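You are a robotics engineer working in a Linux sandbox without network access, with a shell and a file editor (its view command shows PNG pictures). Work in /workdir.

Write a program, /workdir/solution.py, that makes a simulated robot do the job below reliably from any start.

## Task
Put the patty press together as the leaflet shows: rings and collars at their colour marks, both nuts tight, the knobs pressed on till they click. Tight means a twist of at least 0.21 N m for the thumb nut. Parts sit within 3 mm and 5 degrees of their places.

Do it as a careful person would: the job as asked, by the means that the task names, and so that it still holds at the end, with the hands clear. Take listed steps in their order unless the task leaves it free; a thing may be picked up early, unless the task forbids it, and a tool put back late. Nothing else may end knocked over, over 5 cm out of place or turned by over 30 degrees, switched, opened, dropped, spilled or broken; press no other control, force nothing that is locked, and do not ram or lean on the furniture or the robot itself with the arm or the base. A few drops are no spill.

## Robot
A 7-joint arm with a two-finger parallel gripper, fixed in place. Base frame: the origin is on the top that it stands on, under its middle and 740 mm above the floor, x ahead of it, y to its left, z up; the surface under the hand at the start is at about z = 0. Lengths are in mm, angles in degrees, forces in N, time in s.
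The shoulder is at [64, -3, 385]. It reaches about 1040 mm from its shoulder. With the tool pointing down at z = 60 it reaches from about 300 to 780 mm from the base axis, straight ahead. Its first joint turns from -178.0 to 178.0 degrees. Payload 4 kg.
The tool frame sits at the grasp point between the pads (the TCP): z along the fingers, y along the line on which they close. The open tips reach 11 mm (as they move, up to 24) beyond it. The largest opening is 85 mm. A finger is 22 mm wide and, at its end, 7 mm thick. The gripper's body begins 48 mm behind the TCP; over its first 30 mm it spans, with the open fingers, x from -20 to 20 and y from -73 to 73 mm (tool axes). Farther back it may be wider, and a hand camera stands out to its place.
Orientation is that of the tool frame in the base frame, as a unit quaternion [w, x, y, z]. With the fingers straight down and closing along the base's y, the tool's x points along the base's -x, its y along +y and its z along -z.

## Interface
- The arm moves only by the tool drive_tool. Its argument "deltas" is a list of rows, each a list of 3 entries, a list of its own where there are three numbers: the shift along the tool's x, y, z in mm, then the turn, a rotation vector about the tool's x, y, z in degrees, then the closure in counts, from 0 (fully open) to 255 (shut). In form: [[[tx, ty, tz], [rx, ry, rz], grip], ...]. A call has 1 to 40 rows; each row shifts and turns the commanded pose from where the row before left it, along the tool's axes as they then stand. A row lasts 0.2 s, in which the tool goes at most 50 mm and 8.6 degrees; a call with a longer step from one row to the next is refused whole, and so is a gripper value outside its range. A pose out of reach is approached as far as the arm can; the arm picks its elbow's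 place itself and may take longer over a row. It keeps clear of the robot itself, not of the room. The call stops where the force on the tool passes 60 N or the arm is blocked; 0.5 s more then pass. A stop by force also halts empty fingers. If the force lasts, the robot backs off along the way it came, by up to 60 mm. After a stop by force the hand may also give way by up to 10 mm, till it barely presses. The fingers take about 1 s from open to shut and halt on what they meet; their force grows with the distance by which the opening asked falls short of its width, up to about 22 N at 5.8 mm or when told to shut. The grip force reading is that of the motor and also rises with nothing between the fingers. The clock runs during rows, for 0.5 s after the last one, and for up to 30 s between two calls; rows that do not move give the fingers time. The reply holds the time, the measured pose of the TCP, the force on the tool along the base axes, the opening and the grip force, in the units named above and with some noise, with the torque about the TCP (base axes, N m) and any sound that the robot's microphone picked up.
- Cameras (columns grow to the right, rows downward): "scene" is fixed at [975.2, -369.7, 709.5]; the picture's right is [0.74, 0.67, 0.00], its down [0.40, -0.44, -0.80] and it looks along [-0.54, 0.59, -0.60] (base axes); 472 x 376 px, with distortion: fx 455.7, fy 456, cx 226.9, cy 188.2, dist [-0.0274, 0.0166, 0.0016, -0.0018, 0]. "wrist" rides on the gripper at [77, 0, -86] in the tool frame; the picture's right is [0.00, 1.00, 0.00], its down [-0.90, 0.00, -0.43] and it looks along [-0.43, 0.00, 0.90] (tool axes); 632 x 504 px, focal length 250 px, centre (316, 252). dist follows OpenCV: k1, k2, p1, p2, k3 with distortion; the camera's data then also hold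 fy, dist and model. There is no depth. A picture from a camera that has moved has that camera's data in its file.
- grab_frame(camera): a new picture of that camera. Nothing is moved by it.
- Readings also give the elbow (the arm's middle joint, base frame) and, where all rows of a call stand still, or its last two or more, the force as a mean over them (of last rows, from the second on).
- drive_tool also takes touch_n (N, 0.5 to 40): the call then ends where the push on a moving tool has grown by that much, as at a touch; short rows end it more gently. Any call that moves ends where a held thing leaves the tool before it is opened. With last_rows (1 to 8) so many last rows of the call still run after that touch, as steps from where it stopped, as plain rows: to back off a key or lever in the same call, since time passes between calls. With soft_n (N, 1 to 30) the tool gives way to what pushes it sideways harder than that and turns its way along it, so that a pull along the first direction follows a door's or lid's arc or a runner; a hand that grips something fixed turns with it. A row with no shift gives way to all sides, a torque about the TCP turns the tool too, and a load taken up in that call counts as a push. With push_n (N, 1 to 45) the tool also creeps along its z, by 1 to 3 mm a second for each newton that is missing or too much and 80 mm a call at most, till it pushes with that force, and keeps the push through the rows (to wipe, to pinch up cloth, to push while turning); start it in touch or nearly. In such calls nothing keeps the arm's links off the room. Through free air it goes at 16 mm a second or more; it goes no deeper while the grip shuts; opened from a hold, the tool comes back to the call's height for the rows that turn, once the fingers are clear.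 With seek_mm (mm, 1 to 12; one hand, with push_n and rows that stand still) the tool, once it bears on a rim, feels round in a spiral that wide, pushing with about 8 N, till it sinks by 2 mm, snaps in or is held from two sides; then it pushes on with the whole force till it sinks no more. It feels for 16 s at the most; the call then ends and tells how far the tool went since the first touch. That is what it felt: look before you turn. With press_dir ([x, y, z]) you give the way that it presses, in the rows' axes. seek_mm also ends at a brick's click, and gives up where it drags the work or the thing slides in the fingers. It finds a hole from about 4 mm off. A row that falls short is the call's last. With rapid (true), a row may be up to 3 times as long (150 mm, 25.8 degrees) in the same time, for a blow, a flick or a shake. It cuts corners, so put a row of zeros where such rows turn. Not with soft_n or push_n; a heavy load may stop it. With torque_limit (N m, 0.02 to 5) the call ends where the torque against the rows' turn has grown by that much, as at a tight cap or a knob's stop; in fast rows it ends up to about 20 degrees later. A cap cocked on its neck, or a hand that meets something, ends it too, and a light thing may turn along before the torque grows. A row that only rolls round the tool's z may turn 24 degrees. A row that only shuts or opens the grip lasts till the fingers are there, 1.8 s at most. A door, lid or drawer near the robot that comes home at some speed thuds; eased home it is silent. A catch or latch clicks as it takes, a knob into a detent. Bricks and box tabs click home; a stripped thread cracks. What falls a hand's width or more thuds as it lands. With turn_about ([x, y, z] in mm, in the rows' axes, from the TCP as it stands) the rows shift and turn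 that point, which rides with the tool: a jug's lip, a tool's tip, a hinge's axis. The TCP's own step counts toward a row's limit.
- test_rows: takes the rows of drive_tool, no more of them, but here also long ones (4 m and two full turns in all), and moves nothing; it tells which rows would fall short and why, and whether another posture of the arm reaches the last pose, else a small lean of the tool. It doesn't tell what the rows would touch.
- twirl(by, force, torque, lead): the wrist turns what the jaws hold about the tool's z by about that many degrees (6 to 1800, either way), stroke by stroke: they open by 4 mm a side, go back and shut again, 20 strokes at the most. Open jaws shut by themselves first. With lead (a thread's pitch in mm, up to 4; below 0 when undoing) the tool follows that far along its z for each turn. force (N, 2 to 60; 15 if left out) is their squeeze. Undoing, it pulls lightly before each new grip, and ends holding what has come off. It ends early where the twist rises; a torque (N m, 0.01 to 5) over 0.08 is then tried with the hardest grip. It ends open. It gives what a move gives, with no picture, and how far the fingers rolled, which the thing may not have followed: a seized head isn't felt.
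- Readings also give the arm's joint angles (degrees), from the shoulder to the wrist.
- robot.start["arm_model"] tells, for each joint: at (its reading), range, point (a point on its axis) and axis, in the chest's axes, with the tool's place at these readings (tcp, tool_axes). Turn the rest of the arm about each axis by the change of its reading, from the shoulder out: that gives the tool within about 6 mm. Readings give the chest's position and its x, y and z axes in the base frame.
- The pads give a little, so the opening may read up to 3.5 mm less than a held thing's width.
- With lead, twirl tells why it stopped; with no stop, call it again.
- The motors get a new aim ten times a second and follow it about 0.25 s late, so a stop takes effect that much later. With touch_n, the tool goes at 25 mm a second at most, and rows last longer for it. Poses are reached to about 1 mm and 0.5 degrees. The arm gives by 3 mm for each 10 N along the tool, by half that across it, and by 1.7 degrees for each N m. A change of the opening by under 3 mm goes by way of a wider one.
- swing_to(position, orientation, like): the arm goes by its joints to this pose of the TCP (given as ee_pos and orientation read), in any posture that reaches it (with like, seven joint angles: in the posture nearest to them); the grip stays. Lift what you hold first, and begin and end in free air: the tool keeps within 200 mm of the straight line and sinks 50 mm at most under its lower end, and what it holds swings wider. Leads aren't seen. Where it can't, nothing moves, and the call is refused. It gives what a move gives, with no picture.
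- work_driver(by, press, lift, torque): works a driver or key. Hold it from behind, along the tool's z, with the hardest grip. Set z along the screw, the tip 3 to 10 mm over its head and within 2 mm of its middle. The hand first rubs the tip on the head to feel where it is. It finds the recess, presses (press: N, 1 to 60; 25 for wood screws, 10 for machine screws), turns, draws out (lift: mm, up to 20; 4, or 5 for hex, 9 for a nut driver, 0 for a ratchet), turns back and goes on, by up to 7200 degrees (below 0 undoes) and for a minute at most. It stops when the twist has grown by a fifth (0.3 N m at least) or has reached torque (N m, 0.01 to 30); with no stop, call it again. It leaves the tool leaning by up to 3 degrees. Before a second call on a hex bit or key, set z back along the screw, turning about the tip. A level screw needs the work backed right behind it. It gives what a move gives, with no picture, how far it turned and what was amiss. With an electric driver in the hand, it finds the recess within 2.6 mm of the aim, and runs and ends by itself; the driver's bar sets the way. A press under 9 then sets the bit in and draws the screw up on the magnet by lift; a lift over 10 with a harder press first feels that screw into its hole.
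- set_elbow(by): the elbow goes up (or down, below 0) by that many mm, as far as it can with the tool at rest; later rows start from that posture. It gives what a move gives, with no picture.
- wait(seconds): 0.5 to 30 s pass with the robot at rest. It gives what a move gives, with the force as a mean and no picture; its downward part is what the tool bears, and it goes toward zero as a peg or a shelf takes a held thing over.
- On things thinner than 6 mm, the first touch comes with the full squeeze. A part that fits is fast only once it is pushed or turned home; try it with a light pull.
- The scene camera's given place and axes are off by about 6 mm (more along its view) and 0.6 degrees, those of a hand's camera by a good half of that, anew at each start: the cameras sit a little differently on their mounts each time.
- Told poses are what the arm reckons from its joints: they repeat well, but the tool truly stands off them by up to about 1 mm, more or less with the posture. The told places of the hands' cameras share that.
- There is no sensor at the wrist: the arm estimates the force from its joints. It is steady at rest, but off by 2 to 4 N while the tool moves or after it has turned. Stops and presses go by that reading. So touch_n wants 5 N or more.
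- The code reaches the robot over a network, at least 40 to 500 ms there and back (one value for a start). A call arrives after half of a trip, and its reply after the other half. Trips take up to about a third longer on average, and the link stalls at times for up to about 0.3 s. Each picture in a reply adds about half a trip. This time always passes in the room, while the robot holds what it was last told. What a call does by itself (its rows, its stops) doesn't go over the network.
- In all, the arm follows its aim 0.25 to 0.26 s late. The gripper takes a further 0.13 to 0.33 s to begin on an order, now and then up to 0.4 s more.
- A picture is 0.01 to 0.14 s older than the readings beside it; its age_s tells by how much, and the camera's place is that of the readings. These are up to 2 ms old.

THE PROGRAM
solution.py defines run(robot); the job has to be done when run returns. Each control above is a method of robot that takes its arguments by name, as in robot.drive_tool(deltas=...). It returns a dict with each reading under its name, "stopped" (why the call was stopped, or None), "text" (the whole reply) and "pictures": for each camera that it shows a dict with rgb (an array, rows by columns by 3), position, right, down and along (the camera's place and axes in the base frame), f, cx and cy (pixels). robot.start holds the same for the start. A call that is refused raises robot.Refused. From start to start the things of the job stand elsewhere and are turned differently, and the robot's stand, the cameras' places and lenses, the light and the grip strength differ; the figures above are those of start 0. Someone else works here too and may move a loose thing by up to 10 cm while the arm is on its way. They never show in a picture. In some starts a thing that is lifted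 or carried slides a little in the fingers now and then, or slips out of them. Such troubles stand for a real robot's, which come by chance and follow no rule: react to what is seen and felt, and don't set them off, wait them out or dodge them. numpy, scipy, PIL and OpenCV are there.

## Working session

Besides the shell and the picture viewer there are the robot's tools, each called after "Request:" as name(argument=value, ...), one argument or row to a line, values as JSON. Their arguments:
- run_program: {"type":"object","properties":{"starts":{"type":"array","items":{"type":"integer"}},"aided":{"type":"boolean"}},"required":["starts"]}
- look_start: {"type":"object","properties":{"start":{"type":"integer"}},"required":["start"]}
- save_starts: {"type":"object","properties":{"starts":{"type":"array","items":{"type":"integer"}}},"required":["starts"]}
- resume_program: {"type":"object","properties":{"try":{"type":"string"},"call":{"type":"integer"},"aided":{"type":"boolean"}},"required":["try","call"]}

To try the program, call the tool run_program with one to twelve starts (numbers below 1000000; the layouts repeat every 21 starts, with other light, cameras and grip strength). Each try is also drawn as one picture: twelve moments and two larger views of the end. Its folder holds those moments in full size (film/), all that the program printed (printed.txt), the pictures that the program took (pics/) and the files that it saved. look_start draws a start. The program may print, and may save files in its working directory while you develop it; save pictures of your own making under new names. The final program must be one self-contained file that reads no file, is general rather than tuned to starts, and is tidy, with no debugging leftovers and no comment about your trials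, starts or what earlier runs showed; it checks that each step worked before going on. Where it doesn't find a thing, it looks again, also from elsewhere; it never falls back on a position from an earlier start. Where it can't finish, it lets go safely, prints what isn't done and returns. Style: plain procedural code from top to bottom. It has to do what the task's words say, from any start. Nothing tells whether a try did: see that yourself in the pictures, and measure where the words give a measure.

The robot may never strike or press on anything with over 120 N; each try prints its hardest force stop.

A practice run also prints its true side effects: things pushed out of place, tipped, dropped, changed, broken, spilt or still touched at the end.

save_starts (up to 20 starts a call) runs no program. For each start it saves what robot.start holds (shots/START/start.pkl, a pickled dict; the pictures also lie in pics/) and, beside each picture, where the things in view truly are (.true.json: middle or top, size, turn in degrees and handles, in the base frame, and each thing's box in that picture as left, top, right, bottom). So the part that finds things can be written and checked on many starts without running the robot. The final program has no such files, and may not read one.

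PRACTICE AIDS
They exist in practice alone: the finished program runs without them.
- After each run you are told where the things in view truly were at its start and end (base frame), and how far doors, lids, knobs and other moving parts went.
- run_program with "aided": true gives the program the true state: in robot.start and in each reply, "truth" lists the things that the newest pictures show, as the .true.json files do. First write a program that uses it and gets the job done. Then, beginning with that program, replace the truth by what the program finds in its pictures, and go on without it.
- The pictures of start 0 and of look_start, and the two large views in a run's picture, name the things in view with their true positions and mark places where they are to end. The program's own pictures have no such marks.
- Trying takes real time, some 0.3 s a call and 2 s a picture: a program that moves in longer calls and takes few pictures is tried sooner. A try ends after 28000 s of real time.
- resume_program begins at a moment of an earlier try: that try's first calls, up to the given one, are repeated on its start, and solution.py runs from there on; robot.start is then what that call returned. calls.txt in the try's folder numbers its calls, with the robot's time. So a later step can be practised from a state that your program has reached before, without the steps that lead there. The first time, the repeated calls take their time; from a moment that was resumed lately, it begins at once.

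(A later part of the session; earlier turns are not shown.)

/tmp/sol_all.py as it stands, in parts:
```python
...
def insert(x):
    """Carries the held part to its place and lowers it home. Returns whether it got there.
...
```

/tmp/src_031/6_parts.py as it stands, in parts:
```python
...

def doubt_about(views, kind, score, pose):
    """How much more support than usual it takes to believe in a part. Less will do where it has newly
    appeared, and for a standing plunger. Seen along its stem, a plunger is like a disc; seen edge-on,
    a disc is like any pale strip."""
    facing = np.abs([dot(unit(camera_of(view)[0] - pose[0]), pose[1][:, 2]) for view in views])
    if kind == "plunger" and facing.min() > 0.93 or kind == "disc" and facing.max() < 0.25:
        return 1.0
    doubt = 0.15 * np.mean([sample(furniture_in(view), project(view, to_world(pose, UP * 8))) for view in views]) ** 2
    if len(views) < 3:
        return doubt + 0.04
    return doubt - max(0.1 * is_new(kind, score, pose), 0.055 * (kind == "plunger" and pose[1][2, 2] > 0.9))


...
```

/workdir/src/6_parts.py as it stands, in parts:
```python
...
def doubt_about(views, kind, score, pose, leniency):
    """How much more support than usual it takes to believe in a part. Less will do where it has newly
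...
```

```bash
cd /workdir && cat src/6_parts.py
```

```text
# ---------------------------------------------------------------- finding the parts

SEARCH_REACH = dict(ring=22, plunger=22, disc=22, sleeve=24, nut=16, knob=16, collar=16)

# The support that it takes to believe in a part, and to go on believing in a known one.
CONVINCING, STILL_THERE = 0.48, 0.3


def unhidden(view, near=None, without=None):
    """The view without the robot, the posts and the other known parts. On the press, what is lower than near stays."""
    pieces = [to_world(pose, piece) for kind, pose in bodies(without) for piece in convex_pieces(kind)
              if near is None or kind not in SHAPES or length(pose[0] - near) < 150]
    level = near[2] if near is not None and over_base(near) else -np.inf
    return hiding(without_robot(view), [piece for piece in pieces if piece[:, 2].max() > level])


def without_marks(view):
    """The view with the base's marks bleached, so that they are not taken for parts."""
    colours = view.colours
    for colour, x in zip(state.marks, STATIONS):
        mark = to_world(state.base, grid((x - 25, x + 25), (MARK_Y - 8, MARK_Y + 8), [BASE_SIZE[2]]))
        colours = colours & ~((1 - hiding(view, [mark]).clear) << TINTS.index(colour))
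    return SimpleNamespace(**{**vars(view), "colours": colours})


@lru_cache(None)
def convex_pieces(kind):
    if kind == "base":
        return [grid((x - 4, x + 4), (-4, 4), (BASE_SIZE[2], POST_TOP)) for x in POSTS]
    if kind == "bridge":
        return [grid((-1, 1), (-1, 1), (0, 1)) * BRIDGE_SIZE]
    wall = SHAPES[kind]["wall"]
    return [np.vstack([circle(r, h, 6)[:, :3] for r, h in piece])
            for piece in ((wall[:2], wall[2:]) if kind == "plunger" else (wall,))]


def best_views(views, place, most=5):
    """A few near views in which a place shows, from directions as different as can be."""
    views = [view for view in views if shows(view, place) and length(camera_of(view)[0] - place) < 650]
    chosen = []
    while views and len(chosen) < most:
        rays = np.array([camera_of(view)[0] - place for view in views])
        apart = [angle_between(unit(rays), unit(camera_of(view)[0] - place)) for view in chosen]
        merit = (10 + np.min(apart + [np.full(len(rays), 30)], 0)) / length(rays) ** 2
        view = unhidden(views.pop(merit.argmax()), place)
        if shows(view, place + circle(8, 0, 6)[:, :3]).mean() > 0.4:
            chosen.append(view)
    return chosen


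def resting(kind, axes, middle, level):
    """The pose of a part with these axes that has its middle over a place and rests on a level."""
    place = middle - axes[:, 2] * height_of(kind) / 2
    return np.r_[place[:2], level - (np.vstack(convex_pieces(kind)) @ axes[2]).min()], axes


@lru_cache(None)
def attitudes(kind, leaning):
    """The ways for a part to be turned: standing and lying, and at all tilts between if asked for."""
    spacing = dict(plunger=9, sleeve=12, collar=30).get(kind, 22.5)
    tilts = [0, LYING_TILT[kind]] + ([10, 19] if kind == "plunger" else [] if kind in SYMMETRIC else [180])
    if leaning:
        tilts += [95, 111] if kind == "plunger" else list(np.arange(spacing, max(tilts) - 5, spacing))
    return [turn(UP * heading) @ turn([0, tilt, 0]) for tilt in sorted(set(tilts))
            for heading in np.linspace(0, 360, 1 + int(360 / spacing * np.sin(np.radians(tilt))), endpoint=False)
            if heading < 180 or tilt != 90 or kind not in SYMMETRIC]


def spots_below(view, level):
    """A square of places 4 mm apart under the camera, and which of them are near enough to judge."""
    eye = camera_of(view)[0]
    steps = np.arange(-450, 450, 4)
    spots = grid(eye[0] + steps, eye[1] + steps, [level]).reshape(len(steps), -1, 3)
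    return spots, length(spots - eye) < 560


def likely_spots(view, kind, colour):
    """Places where the view shows the part's colour and edges that run all ways, best first."""
    spots, near = spots_below(view, 15)
    pixels = project(view, spots)
    field = view.field * STEP * view.clear[..., None]
    layers = cv2.GaussianBlur(np.dstack([field, length(field), tinted(view, colour)]), (0, 0), 1.5)
    size = (int(max(radius_of(kind), 14) / 4) * 2 + 3,) * 2
    layers = cv2.GaussianBlur(cv2.blur(sample(layers, pixels) * near[..., None], size), (0, 0), 1.5)
    score = (layers[..., 2] - length(layers[..., :2])) * np.minimum(1, layers[..., 3] / 0.25) ** 2
    score *= 1 - 0.75 * sample(furniture_in(view), pixels)
    found = []
    while score.max() > 0.025 and len(found) < 70:
        i, j = np.unravel_index(score.argmax(), score.shape)
        found.append(spots[i, j])
        cv2.circle(score, (int(j), int(i)), SEARCH_REACH[kind] // 3, 0, -1)
    return found


def guess_bridge(view, half_width):
    """The best match for a long black bar in a view, as score and pose."""
    spots, near = spots_below(view, 27)
    black = (sample(tinted(view, "black"), project(view, spots)) * near).astype(np.float32)
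    offsets = grid(*[np.arange(-160, 161, 4)] * 2, [0]).reshape(81, 81, 3)
    found = []
    for heading in range(0, 180, 3):
        x, y, _ = np.moveaxis(np.abs(offsets @ turn(UP * heading)) - [BRIDGE_SIZE[0], half_width, 0], -1, 0)
        bar, flanks = (x < 0) & (y < 0), (np.maximum(x, y) > 5) & (np.maximum(x, y) < 18)
        scores = cv2.filter2D(black, -1, bar / bar.sum() - flanks / flanks.sum(), borderType=cv2.BORDER_CONSTANT)
        found.append((scores.max(), (spots.reshape(-1, 3)[scores.argmax()] - 7 * UP, turn(UP * heading))))
    return best_of(found)


def furniture_in(view):
    """The pixels on clutter that is too large to be a part."""
    taken = np.zeros((MAP_CELLS, MAP_CELLS), np.uint8)
    taken[cells_of(state.clutter)] = 1
    _, labels, stats, _ = cv2.connectedComponentsWithStats(cv2.dilate(taken, np.ones((4, 4))))
    labels = labels[cells_of(state.clutter)]
    tall = np.bincount(labels, state.clutter[:, 2] > 50, len(stats)) > 50
    x, y = project(view, state.clutter[(tall & (stats[:, 2:4].max(1) * CELL > 100))[labels]]).astype(int).T
    mask = np.zeros(view.clear.shape, np.uint8)
    mask[np.clip(y, 0, mask.shape[0] - 1), np.clip(x, 0, mask.shape[1] - 1)] = 1
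    return cv2.erode(cv2.dilate(mask, np.ones((35, 35))), np.ones((21, 21)))


def guess_at(view, kind, colour, spot, turns, level):
    """The best match near a spot among these ways for the part to rest on a level, as score and pose."""
    eye = camera_of(view)[0]
    pace = 1.7 * max(eye[2] - spot[2], 100) / view.focal
    shifts = grid(*[np.arange(-SEARCH_REACH[kind], SEARCH_REACH[kind], pace)] * 2, [0])
    found = []
    for axes in turns:
        pose = resting(kind, axes, spot, level)
        heart = to_world(pose, UP * 8) if kind == "plunger" else middle_of(kind, pose)
        pose = pose[0] + on_level(view, project(view, spot), heart[2]) - heart, axes
        scores = match(view, kind, colour, pose, shifts)
        found.append((scores.max(), (pose[0] + shifts[scores.argmax()], axes)))
    return best_of(found)


def span_of(kind, pose):
    """The heights of a part's lowest and highest point."""
    heights = to_world(pose, np.vstack(convex_pieces(kind)))[:, 2]
    return heights.min(), heights.max()


def is_upright(pose):
    return pose[1][2, 2] > 0.999999


def flipped(kind, pose):
    return compose(pose, (UP * height_of(kind), turn([180, 0, 0])))


def settle(views, kind, colour, guess):
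    """Fits a loose part, and stands it flat on table, board or base where the views allow that.
    Returns support and pose."""
    free = fit(views, kind, guess, [4, 4, 4] + ([2, 2, 4] if kind == "bridge" else [12, 12, 12]), (4, 3, 3, 2, 1.5))
    flats = []
    for pose in (guess, free):
        vertical = UP * np.sign(pose[1][2, 2])
        tilt = angle_between(pose[1][:, 2], vertical)
        if tilt < (np.degrees(BOARD_TOP * 0.42 / radius_of(kind)) if kind in SHAPES else 1.5):
            middle, axes = middle_of(kind, pose), turn_onto(pose[1][:, 2], vertical) @ pose[1]
            low = max(middle[2] - height_of(kind) / 2, levels_at(middle)[0])
            levels = [z for z in levels_at(middle) if abs(z - low) < 5.5]
            flats += [fit(views, kind, resting(kind, axes, middle, z), [4, 4, 0 if levels else 4, 0, 0, 4], (3, 2, 1.5))
                      for z in levels or [low]]
    score = support(views, kind, colour, free)
    flat = best_of([(support(views, kind, colour, flat), flat) for flat in flats] + [(0.0, free)])
    return flat if flat[0] > (0.8 if tilt < 7 else 0.9) * score else (score, free)


def over_base(points):
    """Whether any of the points is over the base."""
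    return (np.abs(to_local(state.base, points)) < BASE_SIZE)[..., :2].all(-1).any()


def levels_at(place):
    """The heights at which a part may rest at a place, lowest first."""
    if not over_base(place):
        return [0, BOARD_TOP]
    x, y, _ = to_local(state.base, place)
    below = [part.kind for part in state.fitted if part.kind in ("disc", "ring", "bridge")
             and np.hypot((x - part.pose[0][0]) * (part.kind in SHAPES), y) < radius_of(part.kind) + 12]
    return [BASE_SIZE[2]] + sorted({HEIGHTS[kind][1] + height_of(kind) for kind in below})


def standing_of(kind, score, pose):
    """Support weighed by how usual it is for a part to be turned like that."""
    tilt = angle_between(pose[1][:, 2], UP)
    tilt = min(tilt, 180 - tilt) if kind in SYMMETRIC else tilt
    usual = np.interp(tilt, (0, 0.1, 6, 9, 110, 130, 179.9, 180), (1, 0.83, 0.83, 0.93, 0.93, 0.8, 0.8, 0.88))
    lowest = min(to_world(pose, np.vstack(convex_pieces(kind))), key=lambda point: point[2])
    return score * usual * (levels_at(lowest)[0] - 5 < lowest[2] < levels_at(middle_of(kind, pose))[-1] + 18)


def pin_down(views, kind, colour, guess):
    """Searches round a guessed pose for the one that all views bear out best. Returns support and pose."""
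    middle = middle_of(kind, guess)
    near = np.arange(-9, 9.1, 1.5)
    if kind == "bridge":
        heading = heading_of(guess[1][:, 0])
        levels, shifts = (4, 17), grid(np.arange(-30, 31, 2), 1.3 * near, (-3.5, 3.5)) @ turn(UP * heading).T
        rounds = [[turn(UP * (heading + change)) for change in range(-3, 4)] + [guess[1]],
                  [turn(UP * (heading + change)) @ turn([0, pitch, 0]) @ turn([side, 0, 0]) for change, pitch, side
                   in product(range(-4, 5, 2), (0, -4, 4, -9, 9, -15, 15, -22, 22), (0, -25, 25, 90))]]
    else:
        levels, shifts = [0], grid(near, near, list({0, 4, BOARD_TOP, *levels_at(middle)}))
        rounds = [[LEVEL, guess[1]], attitudes(kind, True)]
    best = 0.0, guess
    for turns in rounds:
        found = []
        for axes, level in product(turns, levels):
            pose = resting(kind, axes, middle + (kind == "plunger") * 34 * (axes - guess[1])[:, 2], level)
            scores = sum(match(view, kind, colour, pose, shifts) for view in views[:3])
            found.append((scores.max(), (pose[0] + shifts[scores.argmax()], axes)))
        found = [settle(views, kind, colour, pose) for _, pose in sorted(found, key=lambda entry: -entry[0])[:6]]
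        best = max(found + [best], key=lambda entry: standing_of(kind, *entry))
        hopeless = best[0] < 0.27 and (kind in SHAPES or not state.first_views)
        if hopeless or best[0] > 0.6 and is_upright(best[1]):
            break
    return best


def missing():
    """Kind and colour of the parts whose places are not all known."""
    known = [(part.kind, part.colour) for part in state.loose + state.fitted]
    return [(kind, colour) for kind, colour, number in PARTS if known.count((kind, colour)) < number]


def right_way_up(views, kind, pose):
    """The pose, or the same upside down where the views favour that. A disc has a hole in its foot."""
    other = flipped(kind, pose)
    if kind in ("nut", "knob"):
        score, other = settle(views, kind, None, other)
        return other if score > 1.12 * support(views, kind, None, pose) else pose
    votes = 0.0
    for view in views if kind == "disc" else ():
        facing = dot(unit(camera_of(view)[0] - pose[0]), pose[1][:, 2])
        hole, face = (to_world(other if facing > 0 else pose, circle(r, 0, 2)[:, :3]) for r in (2.5, 9))
        if abs(facing) > 0.3 and shows(view, face).all():
            inner, outer = (sample(view.smooth, project(view, points)).mean() for points in (hole, face))
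            votes += facing * np.clip(inner / outer - 0.83, -0.1, 0.1)
    return other if votes < 0 else pose


def lacks_grooves(views, pose):
    """Whether near views show the top of what seems a disc, but no grooves in it."""
    rows = np.vstack([circle(r, 10.5, 1.5) for r in np.arange(8, 19, 0.5)])
    points, tangents = to_world(pose, rows[:, :3]), rows[:, 3:] @ pose[1].T
    scores = []
    for view in views:
        if length(camera_of(view)[0] - pose[0]) < 290 and shows(view, points).mean() > 0.7:
            pixels, normals = outline_pixels(view, points, tangents)
            scores.append(dot(sample(view.field, pixels), doubled(normals)).mean())
    return max(scores, default=1) < 0.05


def recognise(views, kind, colour, guess):
    """What is at a guessed pose, be it the guessed kind or its lookalike: kind, colour, support and pose."""
    score, pose = pin_down(views, kind, colour, guess)
    for plain, marked in LOOKALIKES.items():
        if kind == marked and score < CONVINCING and (plain, COLOURS[plain]) in missing():
            other = pin_down(views, plain, COLOURS[plain], guess)
            if other[0] > max(score, 0.4):
                kind, colour, (score, pose) = plain, COLOURS[plain], other
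        if kind == plain and score > 0.4:
            other = pin_down(views, marked, COLOURS[marked], pose)
            if other[0] > (max(0.4, 0.68 * score) if (plain, colour) in missing() else 0.28):
                return marked, COLOURS[marked], max(other[0], (3 * score + other[0]) / 4), other[1]
    return kind, colour, score, pose


def is_new(kind, score, pose):
    """Whether the first views of the table show no such thing at this pose."""
    earlier = best_views(state.first_views, middle_of(kind, pose))
    return bool(earlier) and support(earlier, kind, None, pose) < 0.55 * score


def share_shown(view, kind, pose):
    return shows(view, model(kind, pose, camera_of(view)[0])[0]).mean()


def is_ambiguous(views, kind, pose):
    """Whether the views cannot tell such a part from something else. Seen along its stem, a plunger is like a disc;
    seen edge-on, a disc is like any pale strip; half hidden in the press, anything is like the fitted parts."""
    middle = middle_of(kind, pose)
    facing = np.abs([dot(unit(camera_of(view)[0] - pose[0]), pose[1][:, 2]) for view in views])
    return (kind == "plunger" and facing.min() > 0.93 or kind == "disc" and facing.max() < 0.25
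            or over_base(middle) and sum(share_shown(view, kind, pose) for view in views) < 1.8
            or any(length(middle - middle_of(*body)) < 10 for body in bodies() if body[0] == kind))


def doubt_about(views, kind, score, pose, leniency):
    """How much more support than usual it takes to believe in a part. Less will do where it has newly
    appeared, and for a standing plunger."""
    doubt = 0.15 * np.mean([sample(furniture_in(view), project(view, to_world(pose, UP * 8))) for view in views]) ** 2
    if len(views) < 3:
        return doubt + 0.04
    return doubt - max(leniency, 0.1 * is_new(kind, score, pose), 0.055 * (kind == "plunger" and pose[1][2, 2] > 0.9))


def identify(views, kind, colour, guess):
    """Takes a guess up among the loose parts if the views bear it out. Late in a long search, less will do."""
    leniency = np.interp(len(views), (16, 30), (0, 0.08))
    views = best_views(views, to_world(guess, UP * 8))
    if len(views) < 2 or length(middle_of(kind, guess)[:2] - SHOULDER[:2]) > 900:
        return
    kind, colour, score, pose = recognise(views, kind, colour, guess)
    surplus = standing_of(kind, score, pose) - CONVINCING
    if surplus < -0.1 or (kind, colour) not in missing() or is_ambiguous(views, kind, pose):
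        return
    if surplus > doubt_about(views, kind, score, pose, leniency):
        pose = right_way_up(views, kind, pose)
        state.loose.append(SimpleNamespace(kind=kind, colour=colour, pose=pose, views=views, score=score))
        drop_parts_from_clutter()


def pick_out(views, fresh, depth):
    """Looks for the missing parts in the fresh views. Only at the depth likeliest spots
    of each view are they also tried lying, and at a fifth of those leaning."""
    fresh = [without_marks(view) for view in fresh]
    for kind, colour in missing():
        guesses = []
        for view in map(unhidden, fresh):
            if kind == "bridge":
                guesses += [guess_bridge(view, half_width) for half_width in (16, 8)[:1 + (depth > 4)]]
                continue
            for rank, spot in enumerate(likely_spots(view, kind, colour)):
                turns = attitudes(kind, rank < depth // 5) if rank < depth else [LEVEL]
                guesses.append(guess_at(view, kind, colour, spot, turns, max(levels_at(spot)[0], BOARD_TOP / 2)))
        tried = [np.full(3, np.inf)]
        for score, guess in sorted(guesses, key=lambda entry: -entry[0]):
            place = middle_of(kind, guess)
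            if score <= 0.24 or len(tried) >= 8 + 2 * depth or (kind, colour) not in missing():
                break
            if length(tried - place).min() > 5:
                tried.append(place)
                identify(views, kind, colour, guess)


def pick_out_perched(views, kind, colour):
    """Looks for a round part that has come to rest on the base or on top of the fitted ones."""
    guesses = []
    for spot in to_world(state.base, grid(np.arange(-125, 126, 25), np.arange(-44, 45, 22), [0])):
        for level in levels_at(spot):
            place = np.r_[spot[:2], level + 8]
            near = best_views(views, place, 4)
            for view in near[:2]:
                guess = guess_at(view, kind, colour, place, attitudes(kind, True), level)[1]
                guess = fit(near, kind, guess, [3, 3, 3, 6, 6, 6], (4, 2))
                guesses.append((support(near, kind, colour, guess), guess))
    for _, guess in sorted(guesses, key=lambda entry: -entry[0])[:10]:
        if (kind, colour) in missing():
            identify(views, kind, colour, guess)


def forget(part):
    state.loose = [other for other in state.loose if other is not part]
    state.fitted = [other for other in state.fitted if other is not part]


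def recalibrate(views):
    """Betters the camera's calibration with the parts that stand upright."""
    parts = [part for part in state.loose if part.kind in SHAPES and is_upright(part.pose)]
    things = [("base", state.base, [3, 3, 0, 0, 0, 1])] + [(part.kind, part.pose, [3, 3, 0, 0, 0, 0]) for part in parts]
    state.base, *poses = calibrate(views, things)
    for part, pose in zip(parts, poses):
        part.pose = pose


def showing(view, part, pose):
    """Support for a known part. From near, gloss and shade can hide that it is black or pale, and the stem
    of a held plunger. The holes of a fitted bridge are filled."""
    outline_only = part is (state.held if part.kind == "plunger" else fitted_at("bridge", 0))
    return support([view], part.kind, part.colour if part.colour in MARK_COLOURS else None, pose, outline_only)


def forget_the_moved(view):
    """Forgets the loose parts whose places a view shows well, but not the parts."""
    for part in state.loose:
        if length(part.pose[0] - camera_of(view)[0]) < 400 and share_shown(view, part.kind, part.pose) > 0.8:
            bare = unhidden(view, middle_of(part.kind, part.pose), part)
            pose = fit([bare], part.kind, part.pose, [2, 2, 2, 0, 0, 0])
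            if share_shown(bare, part.kind, part.pose) > 0.8 and showing(bare, part, pose) < STILL_THERE:
                forget(part)


def search(wanted, views, near=None, patience=16):
    """Looks from one place after another until none of the wanted kinds and colours is missing.
    What has been found is measured again with the later views, and struck off if they belie it."""
    known = {id(part): part for part in state.loose}
    forget_the_moved(views[-1])
    pick_out(views, views[::2], 3 if near is None else 20)
    for count in range(1, patience + 2):
        if not set(wanted) & set(missing()) or count % 4 == 1:
            for part in [part for part in state.loose if id(part) not in known]:
                forget(part)
                identify(views, part.kind, part.colour, part.pose)
            pick_out(views, views[-8::2] if count > 4 else [], 8 * count)
        if not set(wanted) & set(missing()) or count > patience:
            return
        close = near is not None and count < 6
        centres = [near] if close else [pose[0] for _, pose in bodies()] + state.visited
        travel(best_lookout(centres, 25 + 15 * count if close else 100, [view.tool for view in views[::2]]))
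        views += look_twice()
        if state.first_views:
            forget_the_moved(views[-1])
        else:
            recalibrate(views[::2])
        pick_out(views, views[-1:], 20 if close else 4)
```

```bash
cd /workdir && python - <<'E'
import sys
sys.path.insert(0,'dev')
p='src/6_parts.py'
s=open(p).read()
s=s.replace("def doubt_about(views, kind, score, pose, leniency):","def doubt_about(views, kind, score, pose):")
s=s.replace("max(leniency, 0.1 * is_new","max(0.1 * is_new")
s=s.replace(''' Late in a long search, less will do."""
    leniency = np.interp(len(views), (16, 30), (0, 0.08))
''','''"""
''')
s=s.replace("doubt_about(views, kind, score, pose, leniency)","doubt_about(views, kind, score, pose)")
open(p,'w').write(s)
E
grep -n "leniency" -r src; sed -n 288,315p src/6_parts.py; sed -i 's/doubt_about(\(.*\), 0)/doubt_about(\1)/' dev/t47.py; cat src/1_head.py
```

```text
            or any(length(middle - middle_of(*body)) < 10 for body in bodies() if body[0] == kind))


def doubt_about(views, kind, score, pose):
    """How much more support than usual it takes to believe in a part. Less will do where it has newly
    appeared, and for a standing plunger."""
    doubt = 0.15 * np.mean([sample(furniture_in(view), project(view, to_world(pose, UP * 8))) for view in views]) ** 2
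    if len(views) < 3:
        return doubt + 0.04
    return doubt - max(0.1 * is_new(kind, score, pose), 0.055 * (kind == "plunger" and pose[1][2, 2] > 0.9))


def identify(views, kind, colour, guess):
    """Takes a guess up among the loose parts if the views bear it out."""
    views = best_views(views, to_world(guess, UP * 8))
    if len(views) < 2 or length(middle_of(kind, guess)[:2] - SHOULDER[:2]) > 900:
        return
    kind, colour, score, pose = recognise(views, kind, colour, guess)
    surplus = standing_of(kind, score, pose) - CONVINCING
    if surplus < -0.1 or (kind, colour) not in missing() or is_ambiguous(views, kind, pose):
        return
    if surplus > doubt_about(views, kind, score, pose):
        pose = right_way_up(views, kind, pose)
        state.loose.append(SimpleNamespace(kind=kind, colour=colour, pose=pose, views=views, score=score))
        drop_parts_from_clutter()


def pick_out(views, fresh, depth):
"""Puts the patty press together in the leaflet's order.

Every part is found by fitting its outline to pictures of the wrist camera.
Lengths are in mm and angles in degrees. A pose is a pair: a place and a 3 x 3
matrix of axes. A part's place is the middle of its foot; its z axis points up
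when it stands as it does in the press.
"""
from functools import lru_cache
from itertools import permutations, product
from types import SimpleNamespace

import cv2
import numpy as np
from scipy.spatial import ConvexHull, cKDTree
from scipy.spatial.transform import Rotation

UP = np.array([0.0, 0.0, 1.0])
LEVEL = np.eye(3)

# Round parts: outer wall as (radius, height) from the foot up, radius of the
# bore, circles that show as edges, and circles that show only on the outline.
SHAPES = {
    "disc": dict(wall=[(23, 0), (23, 10), (22.3, 11)], bore=0,
                 rims=[(23, 0.3), (23, 10.2), (4, 0)], soft=[]),
    "ring": dict(wall=[(27.9, 0), (27.9, 32)], bore=23.9,
                 rims=[(27.8, 0.2), (27.8, 31.8), (23.9, 0.2), (23.9, 31.8)], soft=[]),
    "plunger": dict(wall=[(23, 0), (23, 10), (5, 10), (5, 81), (3.2, 84)], bore=0,
                    rims=[(22.9, 0.3), (22.9, 9.8), (5, 10), (3.2, 84)], soft=[(5, 81)]),
    "sleeve": dict(wall=[(10, 0), (10, 58)], bore=4.5,
                   rims=[(10, 0), (10, 58), (4.5, 0.3), (4.5, 57.7)], soft=[]),
    "collar": dict(wall=[(11, 0), (11, 14)], bore=5.6,
                   rims=[(10.9, 0.2), (10.9, 13.8), (5.6, 0.3), (5.6, 13.7)], soft=[]),
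    "nut": dict(wall=[(7.7, 0), (7.7, 6), (14.5, 6), (14.5, 15.3), (7.7, 16)], bore=4.2,
                rims=[(14.4, 15.4), (7.7, 16), (4.2, 15.7), (7.7, 0), (4.2, 0.3)], soft=[(14.5, 6)]),
    "knob": dict(wall=[(9.2, 0), (9.2, 10), (15.2, 13.5), (15.2, 21.5), (13.6, 23.5), (7, 25), (0.1, 25.3)], bore=0,
                 rims=[(5, 0), (13.6, 23.5)], soft=[(9.2, 0), (15.2, 13.5), (15.2, 21.5), (7, 25)]),
}
BRIDGE_SIZE = (135, 16, 10)
BRIDGE_HOLES = [(-120, 5), (-68, 6), (0, 6), (68, 6), (120, 5)]
BASE_SIZE = (134, 54.1, 14)
STATIONS = (-68, 0, 68)
POSTS = (-120, 120)
POST_TOP = 97
MARK_Y, MARK_SIZE = -44.2, (22.85, 6.5)
MARK_COLOURS = ("red", "yellow", "green")
BOARD_TOP = 8
LYING_TILT = dict(disc=90, ring=90, plunger=103, sleeve=90, collar=90, nut=90, knob=66)
SYMMETRIC = ("ring", "sleeve", "collar", "bridge")
LONG, COMPACT = ("plunger", "sleeve", "bridge"), ("collar", "nut", "knob")

# Heights of a part's foot where it begins to go on, and where it comes to rest.
HEIGHTS = dict(disc=(21, 14), ring=(25, 14), plunger=(46, 25), sleeve=(97, 14),
               bridge=(109, 72), nut=(97, 89.6), collar=(109, 82), knob=(109, 98))

# A plunger differs from a disc by its stem alone, a nut from a knob by its brass core.
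LOOKALIKES = dict(disc="plunger", knob="nut")

# Kind, colour and number of the parts, in the order in which they are best told apart.
PARTS = ([("bridge", "black", 1)] + [("ring", colour, 1) for colour in MARK_COLOURS]
         + [("plunger", "steel", 3), ("disc", "pale", 3), ("sleeve", "pale", 2)]
         + [("nut", "black", 2), ("knob", "black", 3)] + [("collar", colour, 1) for colour in MARK_COLOURS])
COLOURS = {kind: colour for kind, colour, _ in PARTS}

state = SimpleNamespace()


# ---------------------------------------------------------------- geometry

def unit(v):
    return v / (np.linalg.norm(v, axis=-1, keepdims=True) + 1e-12)


def length(v):
    return np.linalg.norm(v, axis=-1)


def dot(a, b):
    return (a * b).sum(-1)


def turn(vector):
    """The matrix of a rotation vector given in degrees."""
    return cv2.Rodrigues(np.radians(np.asarray(vector, float)))[0]


def turn_vector(axes):
    return np.degrees(Rotation.from_matrix(axes).as_rotvec())


def angle_about(a, b, axis):
    return np.degrees(np.arctan2(dot(np.cross(a, b), axis), dot(a, b)))


def angle_between(a, b):
    return np.degrees(np.arccos(np.clip(dot(a, b), -1, 1)))


def heading_of(v):
    return np.degrees(np.arctan2(v[..., 1], v[..., 0]))


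def turn_onto(a, b):
    """The least rotation that takes direction a to direction b."""
    return turn(unit(np.cross(a, b + [1e-7, 2e-7, 0])) * angle_between(a, b))


def to_world(pose, points):
    return np.asarray(points) @ pose[1].T + pose[0]


def to_local(pose, points):
    return (np.asarray(points) - pose[0]) @ pose[1]


def compose(outer, inner):
    return to_world(outer, inner[0]), outer[1] @ inner[1]


def invert(pose):
    return -pose[0] @ pose[1], pose[1].T


def stacked(poses):
    return tuple(map(np.stack, zip(*poses)))


def best_of(entries, sign=1):
    """The entry whose first item is the highest, or with a sign of -1 the lowest."""
    return max(entries, key=lambda entry: sign * entry[0])


def grid(*ranges):
    return np.stack(np.meshgrid(*ranges, indexing="ij"), -1).reshape(-1, len(ranges)).astype(float)


def box_points(low, high, spacing):
    """Points all over the surface of a box."""
    points = grid(*[np.linspace(a, b, int((b - a) / spacing) + 2) for a, b in zip(low, high)])
    return points[(np.isclose(points, low) | np.isclose(points, high)).any(1)]


def circle(radius, height, spacing, x=0.0):
    """Rows of point and tangent round a level circle."""
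    a = np.linspace(0, 2 * np.pi, max(12, int(2 * np.pi * radius / spacing)), endpoint=False)
    return np.c_[x + radius * np.cos(a), radius * np.sin(a), height + 0 * a, -np.sin(a), np.cos(a), 0 * a]


def segment(a, b, spacing):
    """Rows of point and tangent along a straight edge, short of its ends."""
    a, b = np.array(a, float), np.array(b, float)
    count = max(1, round(length(b - a) / spacing))
    return np.c_[a + (np.arange(count)[:, None] + 0.5) / count * (b - a), np.tile(unit(b - a), (count, 1))]


# ---------------------------------------------------------------- shapes of the parts

def height_of(kind):
    return BRIDGE_SIZE[2] if kind == "bridge" else BASE_SIZE[2] if kind == "base" else SHAPES[kind]["wall"][-1][1]


def radius_of(kind):
    return BRIDGE_SIZE[1] if kind == "bridge" else max(r for r, _ in SHAPES[kind]["wall"])


def middle_of(kind, pose):
    return to_world(pose, UP * height_of(kind) / 2)


@lru_cache(None)
def surface(kind, spacing=4.0):
    """Points all over a part, in its own axes."""
    if kind in SHAPES:
        shape = SHAPES[kind]
        path = [(shape["bore"], 0)] + shape["wall"] + [(shape["bore"], height_of(kind))]
        rows = np.vstack([segment((*a, 0), (*b, 0), spacing) for a, b in zip(path, path[1:])])
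        return np.vstack([circle(r, h, spacing)[:, :3] for r, h in rows[:, :2]])
    x, y, z = BRIDGE_SIZE if kind == "bridge" else BASE_SIZE
    boxes = [((-x, -y, 0), (x, y, z))]
    if kind == "base":
        boxes += [((p - 4, -4, z), (p + 4, 4, POST_TOP)) for p in POSTS]
        boxes += [((p - 3, -3, z), (p + 3, 3, z + 7)) for p in STATIONS]
    return np.vstack([box_points(low, high, spacing) for low, high in boxes])


def runs_through(kind, points, rays):
    """Whether the rays from these points pass through a round part."""
    shape = SHAPES[kind]
    radii, heights = np.array(shape["wall"], float).T
    probe = points[:, None] + rays[:, None] * np.geomspace(1, 85, 36)[:, None]
    r, h = np.hypot(probe[..., 0], probe[..., 1]), probe[..., 2]
    solid = (r < np.interp(h, heights, radii) - 0.25) & (r >= shape["bore"] * 1.04)
    return (solid & (h > 0.35) & (h < heights[-1] - 0.35)).any(1)


@lru_cache(None)
def round_model(kind, elevation, distance):
    """Edges and surface points of a round part that show to an eye in its x-z plane."""
    shape = SHAPES[kind]
    eye = distance * np.array([np.cos(np.radians(elevation)), 0, np.sin(np.radians(elevation))])
    spacing = 1.8 + radius_of(kind) / 16
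    edges = [circle(r, h, spacing) for r, h in shape["rims"]]
    outline = [circle(r, h, spacing) for r, h in shape["soft"]]
    for (r0, h0), (r1, h1) in zip(shape["wall"], shape["wall"][1:]):
        if h1 - h0 > 1:
            c = (r0 + (r1 - r0) / (h1 - h0) * (eye[2] - h0)) / max(eye[0], 1e-3)
            for s in (np.sqrt(1 - c * c), -np.sqrt(1 - c * c)) if abs(c) < 1 else ():
                edges.append(segment((r0 * c, r0 * s, h0), (r1 * c, r1 * s, h1), spacing * distance / eye[0]))
    edges += [rows[~runs_through(kind, rows[:, :3], unit(rows[:, :3] - eye))] for rows in outline]
    edges = np.vstack(edges)
    skin = surface(kind, 2 * spacing)
    skin = skin[~runs_through(kind, skin, unit(eye - skin)) & runs_through(kind, skin, unit(skin - eye))]
    return edges[~runs_through(kind, edges[:, :3], unit(eye - edges[:, :3]))], skin[::1 + len(skin) // 40]


def bridge_model(eye, on_side):
    x, y, top = BRIDGE_SIZE
    near, far = (top, 0) if eye[2] > top / 2 else (0, top)
    edges = [] if on_side else [circle(r, near, 2.5, at) for at, r in BRIDGE_HOLES]
    for s in (-1, 1):
        edges += [segment((-x, s * y, z), (x, s * y, z), 7) for z in (near, far) if z == near or s * eye[1] > y]
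        edges += [segment((s * x, -y, z), (s * x, y, z), 3) for z in (near, far) if z == near or s * eye[0] > x]
        if on_side:
            edges.append(segment((s * x, np.sign(eye[1]) * y, 0), (s * x, np.sign(eye[1]) * y, top), 2))
    upper = ([np.sign(eye[1]) * y], (3, 7)) if on_side else ((-10, 10), [near])
    return np.vstack(edges), grid(np.linspace(-130, 130, 14), *upper)


def base_model(eye):
    x, y, top = BASE_SIZE
    a, b = MARK_SIZE
    edges = []
    for s in (-1, 1):
        edges += [segment((4 - x, s * y, top), (x - 4, s * y, top), 7),
                  segment((s * x, 4 - y, top), (s * x, y - 4, top), 5)]
        for at in STATIONS:
            edges += [segment((at - a + 4, MARK_Y + s * b, top), (at + a - 4, MARK_Y + s * b, top), 3),
                      segment((at + s * a, MARK_Y - 3, top), (at + s * a, MARK_Y + 3, top), 1)]
        for at in POSTS:
            foot = np.array([at, 0, 0]) + 3.9 * s * unit(np.cross(UP, eye - [at, 0, 0]))
            edges.append(segment(foot + 20 * UP, foot + 92 * UP, 6))
    return np.vstack(edges), grid(STATIONS, [MARK_Y], [top])


def model(kind, pose, eye):
    """Edge points, their tangents and surface points of a part as an eye sees them."""
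    eye = to_local(pose, eye)
    if kind in SHAPES:
        elevation = 2 * round(np.degrees(np.arctan2(eye[2], np.hypot(eye[0], eye[1]))) / 2)
        edges, skin = round_model(kind, elevation, 1.4 ** round(np.log(length(eye)) / np.log(1.4)))
        pose = pose[0], pose[1] @ turn(UP * heading_of(eye))
    else:
        edges, skin = bridge_model(eye, abs(pose[1][2, 2]) < 0.5) if kind == "bridge" else base_model(eye)
    return to_world(pose, edges[:, :3]), edges[:, 3:] @ pose[1].T, to_world(pose, skin)


# ---------------------------------------------------------------- shape of the robot

STAND = np.array([[-90.0, -140.0, 66.0], [120.0, 216.0, 101.0]])
POLE, POLE_RADIUS = np.array([-51.0, 166.0]), 31
SHOULDER = np.array([60.0, 0.0, 384.8])
UPPER_ARM, FOREARM, HAND = 420.8, 314.4, 309.5
CAMERA_MOUNT = np.array([76.6, 0.0, -86.6]), Rotation.from_euler("xz", [-25.47, 90], degrees=True).as_matrix()

# The first joint ends short of the pole and of the robot's back, so that the arm never has to pass them.
# The wrist bends to one side only, as it cannot change sides without tipping what it holds.
JOINT_RANGE = np.array([[-85, 0, -175, 8, -175, -5, -175], [112, 126, 175, 149, 175, 117, 175]])
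SWIVELS = np.arange(-100, 101, 10)


def tip_depth(opening):
    """How far the finger tips reach beyond the TCP."""
    return np.sqrt(57.15 ** 2 - (opening / 2 - 5.5) ** 2) - 32.55


def hand_boxes(opening):
    """The hand as boxes in the tool's axes; the first seven are fingers and palm."""
    gap, tip = opening / 2, tip_depth(opening)
    boxes = []
    for x, thick, back, front in ((11, 7.5, 12, 0), (11, 15, 40, 12), (18, 32, 66, 40)):
        boxes += [((-x, gap, tip - back), (x, gap + thick, tip - front)),
                  ((-x, -gap - thick, tip - back), (x, -gap, tip - front))]
    span = 62 + opening / 7
    return np.array(boxes + [((-20, -span, -100), (20, span, -48)), ((-46, -46, -300), (46, 46, -78)),
                             ((40, -19, -118), (97, 19, -76)), ((35, -50, -170), (78, 50, -130)),
                             ((-63, -22, -138), (-35, 22, -82))], float)


@lru_cache(None)
def hand_points(opening, spacing):
    """Points all over the hand, closest together at the finger tips."""
    return np.vstack([box_points(low, high, spacing * (1 + max(0, -high[2]) / 20))
                      for low, high in hand_boxes(opening)])


def finger_tips(opening):
    points = hand_points(opening, 3.0)
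    return points[points[:, 2] == points[:, 2].max()]


def carried(poses, points):
    """Where points that ride with the tool are at each of many poses."""
    return points @ np.swapaxes(poses[1], -1, -2) + poses[0][..., None, :]


def pointing_down(heading):
    """The axes of a tool that points down, with its camera looking along the heading."""
    return turn(UP * heading) * [-1, 1, -1]


def stand_gap(points):
    """How far points are from the robot's plate and from the pole on it, which has a flange."""
    plate = length(points - np.clip(points, *STAND))
    pole = length(points[..., :2] - POLE) - np.interp(points[..., 2], (60, 95, 115, 140), (0, 49, 49, POLE_RADIUS))
    return np.minimum(plate, pole)


def pole_gap(elbow, wrist):
    """How far the arm's middle line is from the pole. The elbow is bulkier than the links."""
    along = np.linspace(0, 1, 10)[:, None]
    elbow, wrist = elbow[..., None, :2], wrist[..., None, :2]
    links = np.concatenate([elbow + (SHOULDER[:2] - elbow) * along, elbow + (wrist - elbow) * along], -2)
    gaps = length(links - POLE)
    return np.minimum(gaps.min(-1), gaps[..., 0] - 44)


def arm_at(joints):
    """The elbow, the wrist and the tool's pose for rows of joint angles."""
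    upper = Rotation.from_euler("ZY", joints[:, :2], degrees=True)
    fore = upper * Rotation.from_euler("ZY", joints[:, 2:4] * [-1, 1], degrees=True)
    hand = fore * Rotation.from_euler("ZYZ", joints[:, 4:] * [-1, 1, -1], degrees=True)
    elbow = SHOULDER + upper.apply(UP * UPPER_ARM)
    wrist = elbow + fore.apply(UP * FOREARM)
    return elbow, wrist, (wrist + hand.apply(UP * HAND), hand.as_matrix() * [-1, -1, 1])


def postures(poses):
    """The joint angles of every posture that reaches each pose, and how strained it is."""
    z, y = poses[1][..., None, :, 2], poses[1][..., None, :, 1]
    wrist = poses[0][..., None, :] - HAND * z - SHOULDER
    reach, out = length(wrist)[..., None], unit(wrist)
    along = (reach ** 2 + UPPER_ARM ** 2 - FOREARM ** 2) / (2 * reach)
    above, swivel = unit(UP - out * out[..., 2:]), np.radians(SWIVELS)[:, None]
    aside = np.cos(swivel) * above + np.sin(swivel) * np.cross(out, above)
    elbow = along * out + np.sqrt(np.maximum(UPPER_ARM ** 2 - along ** 2, 1)) * aside
    upper, fore = unit(elbow), unit(wrist - elbow)
    lift, bend = unit(np.cross(UP, upper)), np.cross(aside, out)
    nod = unit(np.cross(fore, z) + 1e-6 * bend)
    joints = np.stack([heading_of(upper), angle_between(UP, upper), -angle_about(lift, bend, upper),
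                       angle_about(upper, fore, bend), -angle_about(bend, nod, fore),
                       angle_about(fore, z, nod), -angle_about(nod, -y, z)], -1)
    room = np.minimum(joints - JOINT_RANGE[0], JOINT_RANGE[1] - joints)
    gap = pole_gap(elbow + SHOULDER, wrist + SHOULDER)
    strain = ((SWIVELS / 30) ** 2 + (joints[..., 4] / 110) ** 2 + np.maximum(122 - gap, 0) ** 2 / 200
              + (np.maximum([25, 12, 25, 25, 25, 18, 25] - room, 0) ** 2).sum(-1) / 200
              + (overreach(elbow + SHOULDER) / 20) ** 2)
    return joints, np.where((room.min(-1) > 5) & (gap > 94), strain, np.inf)
```

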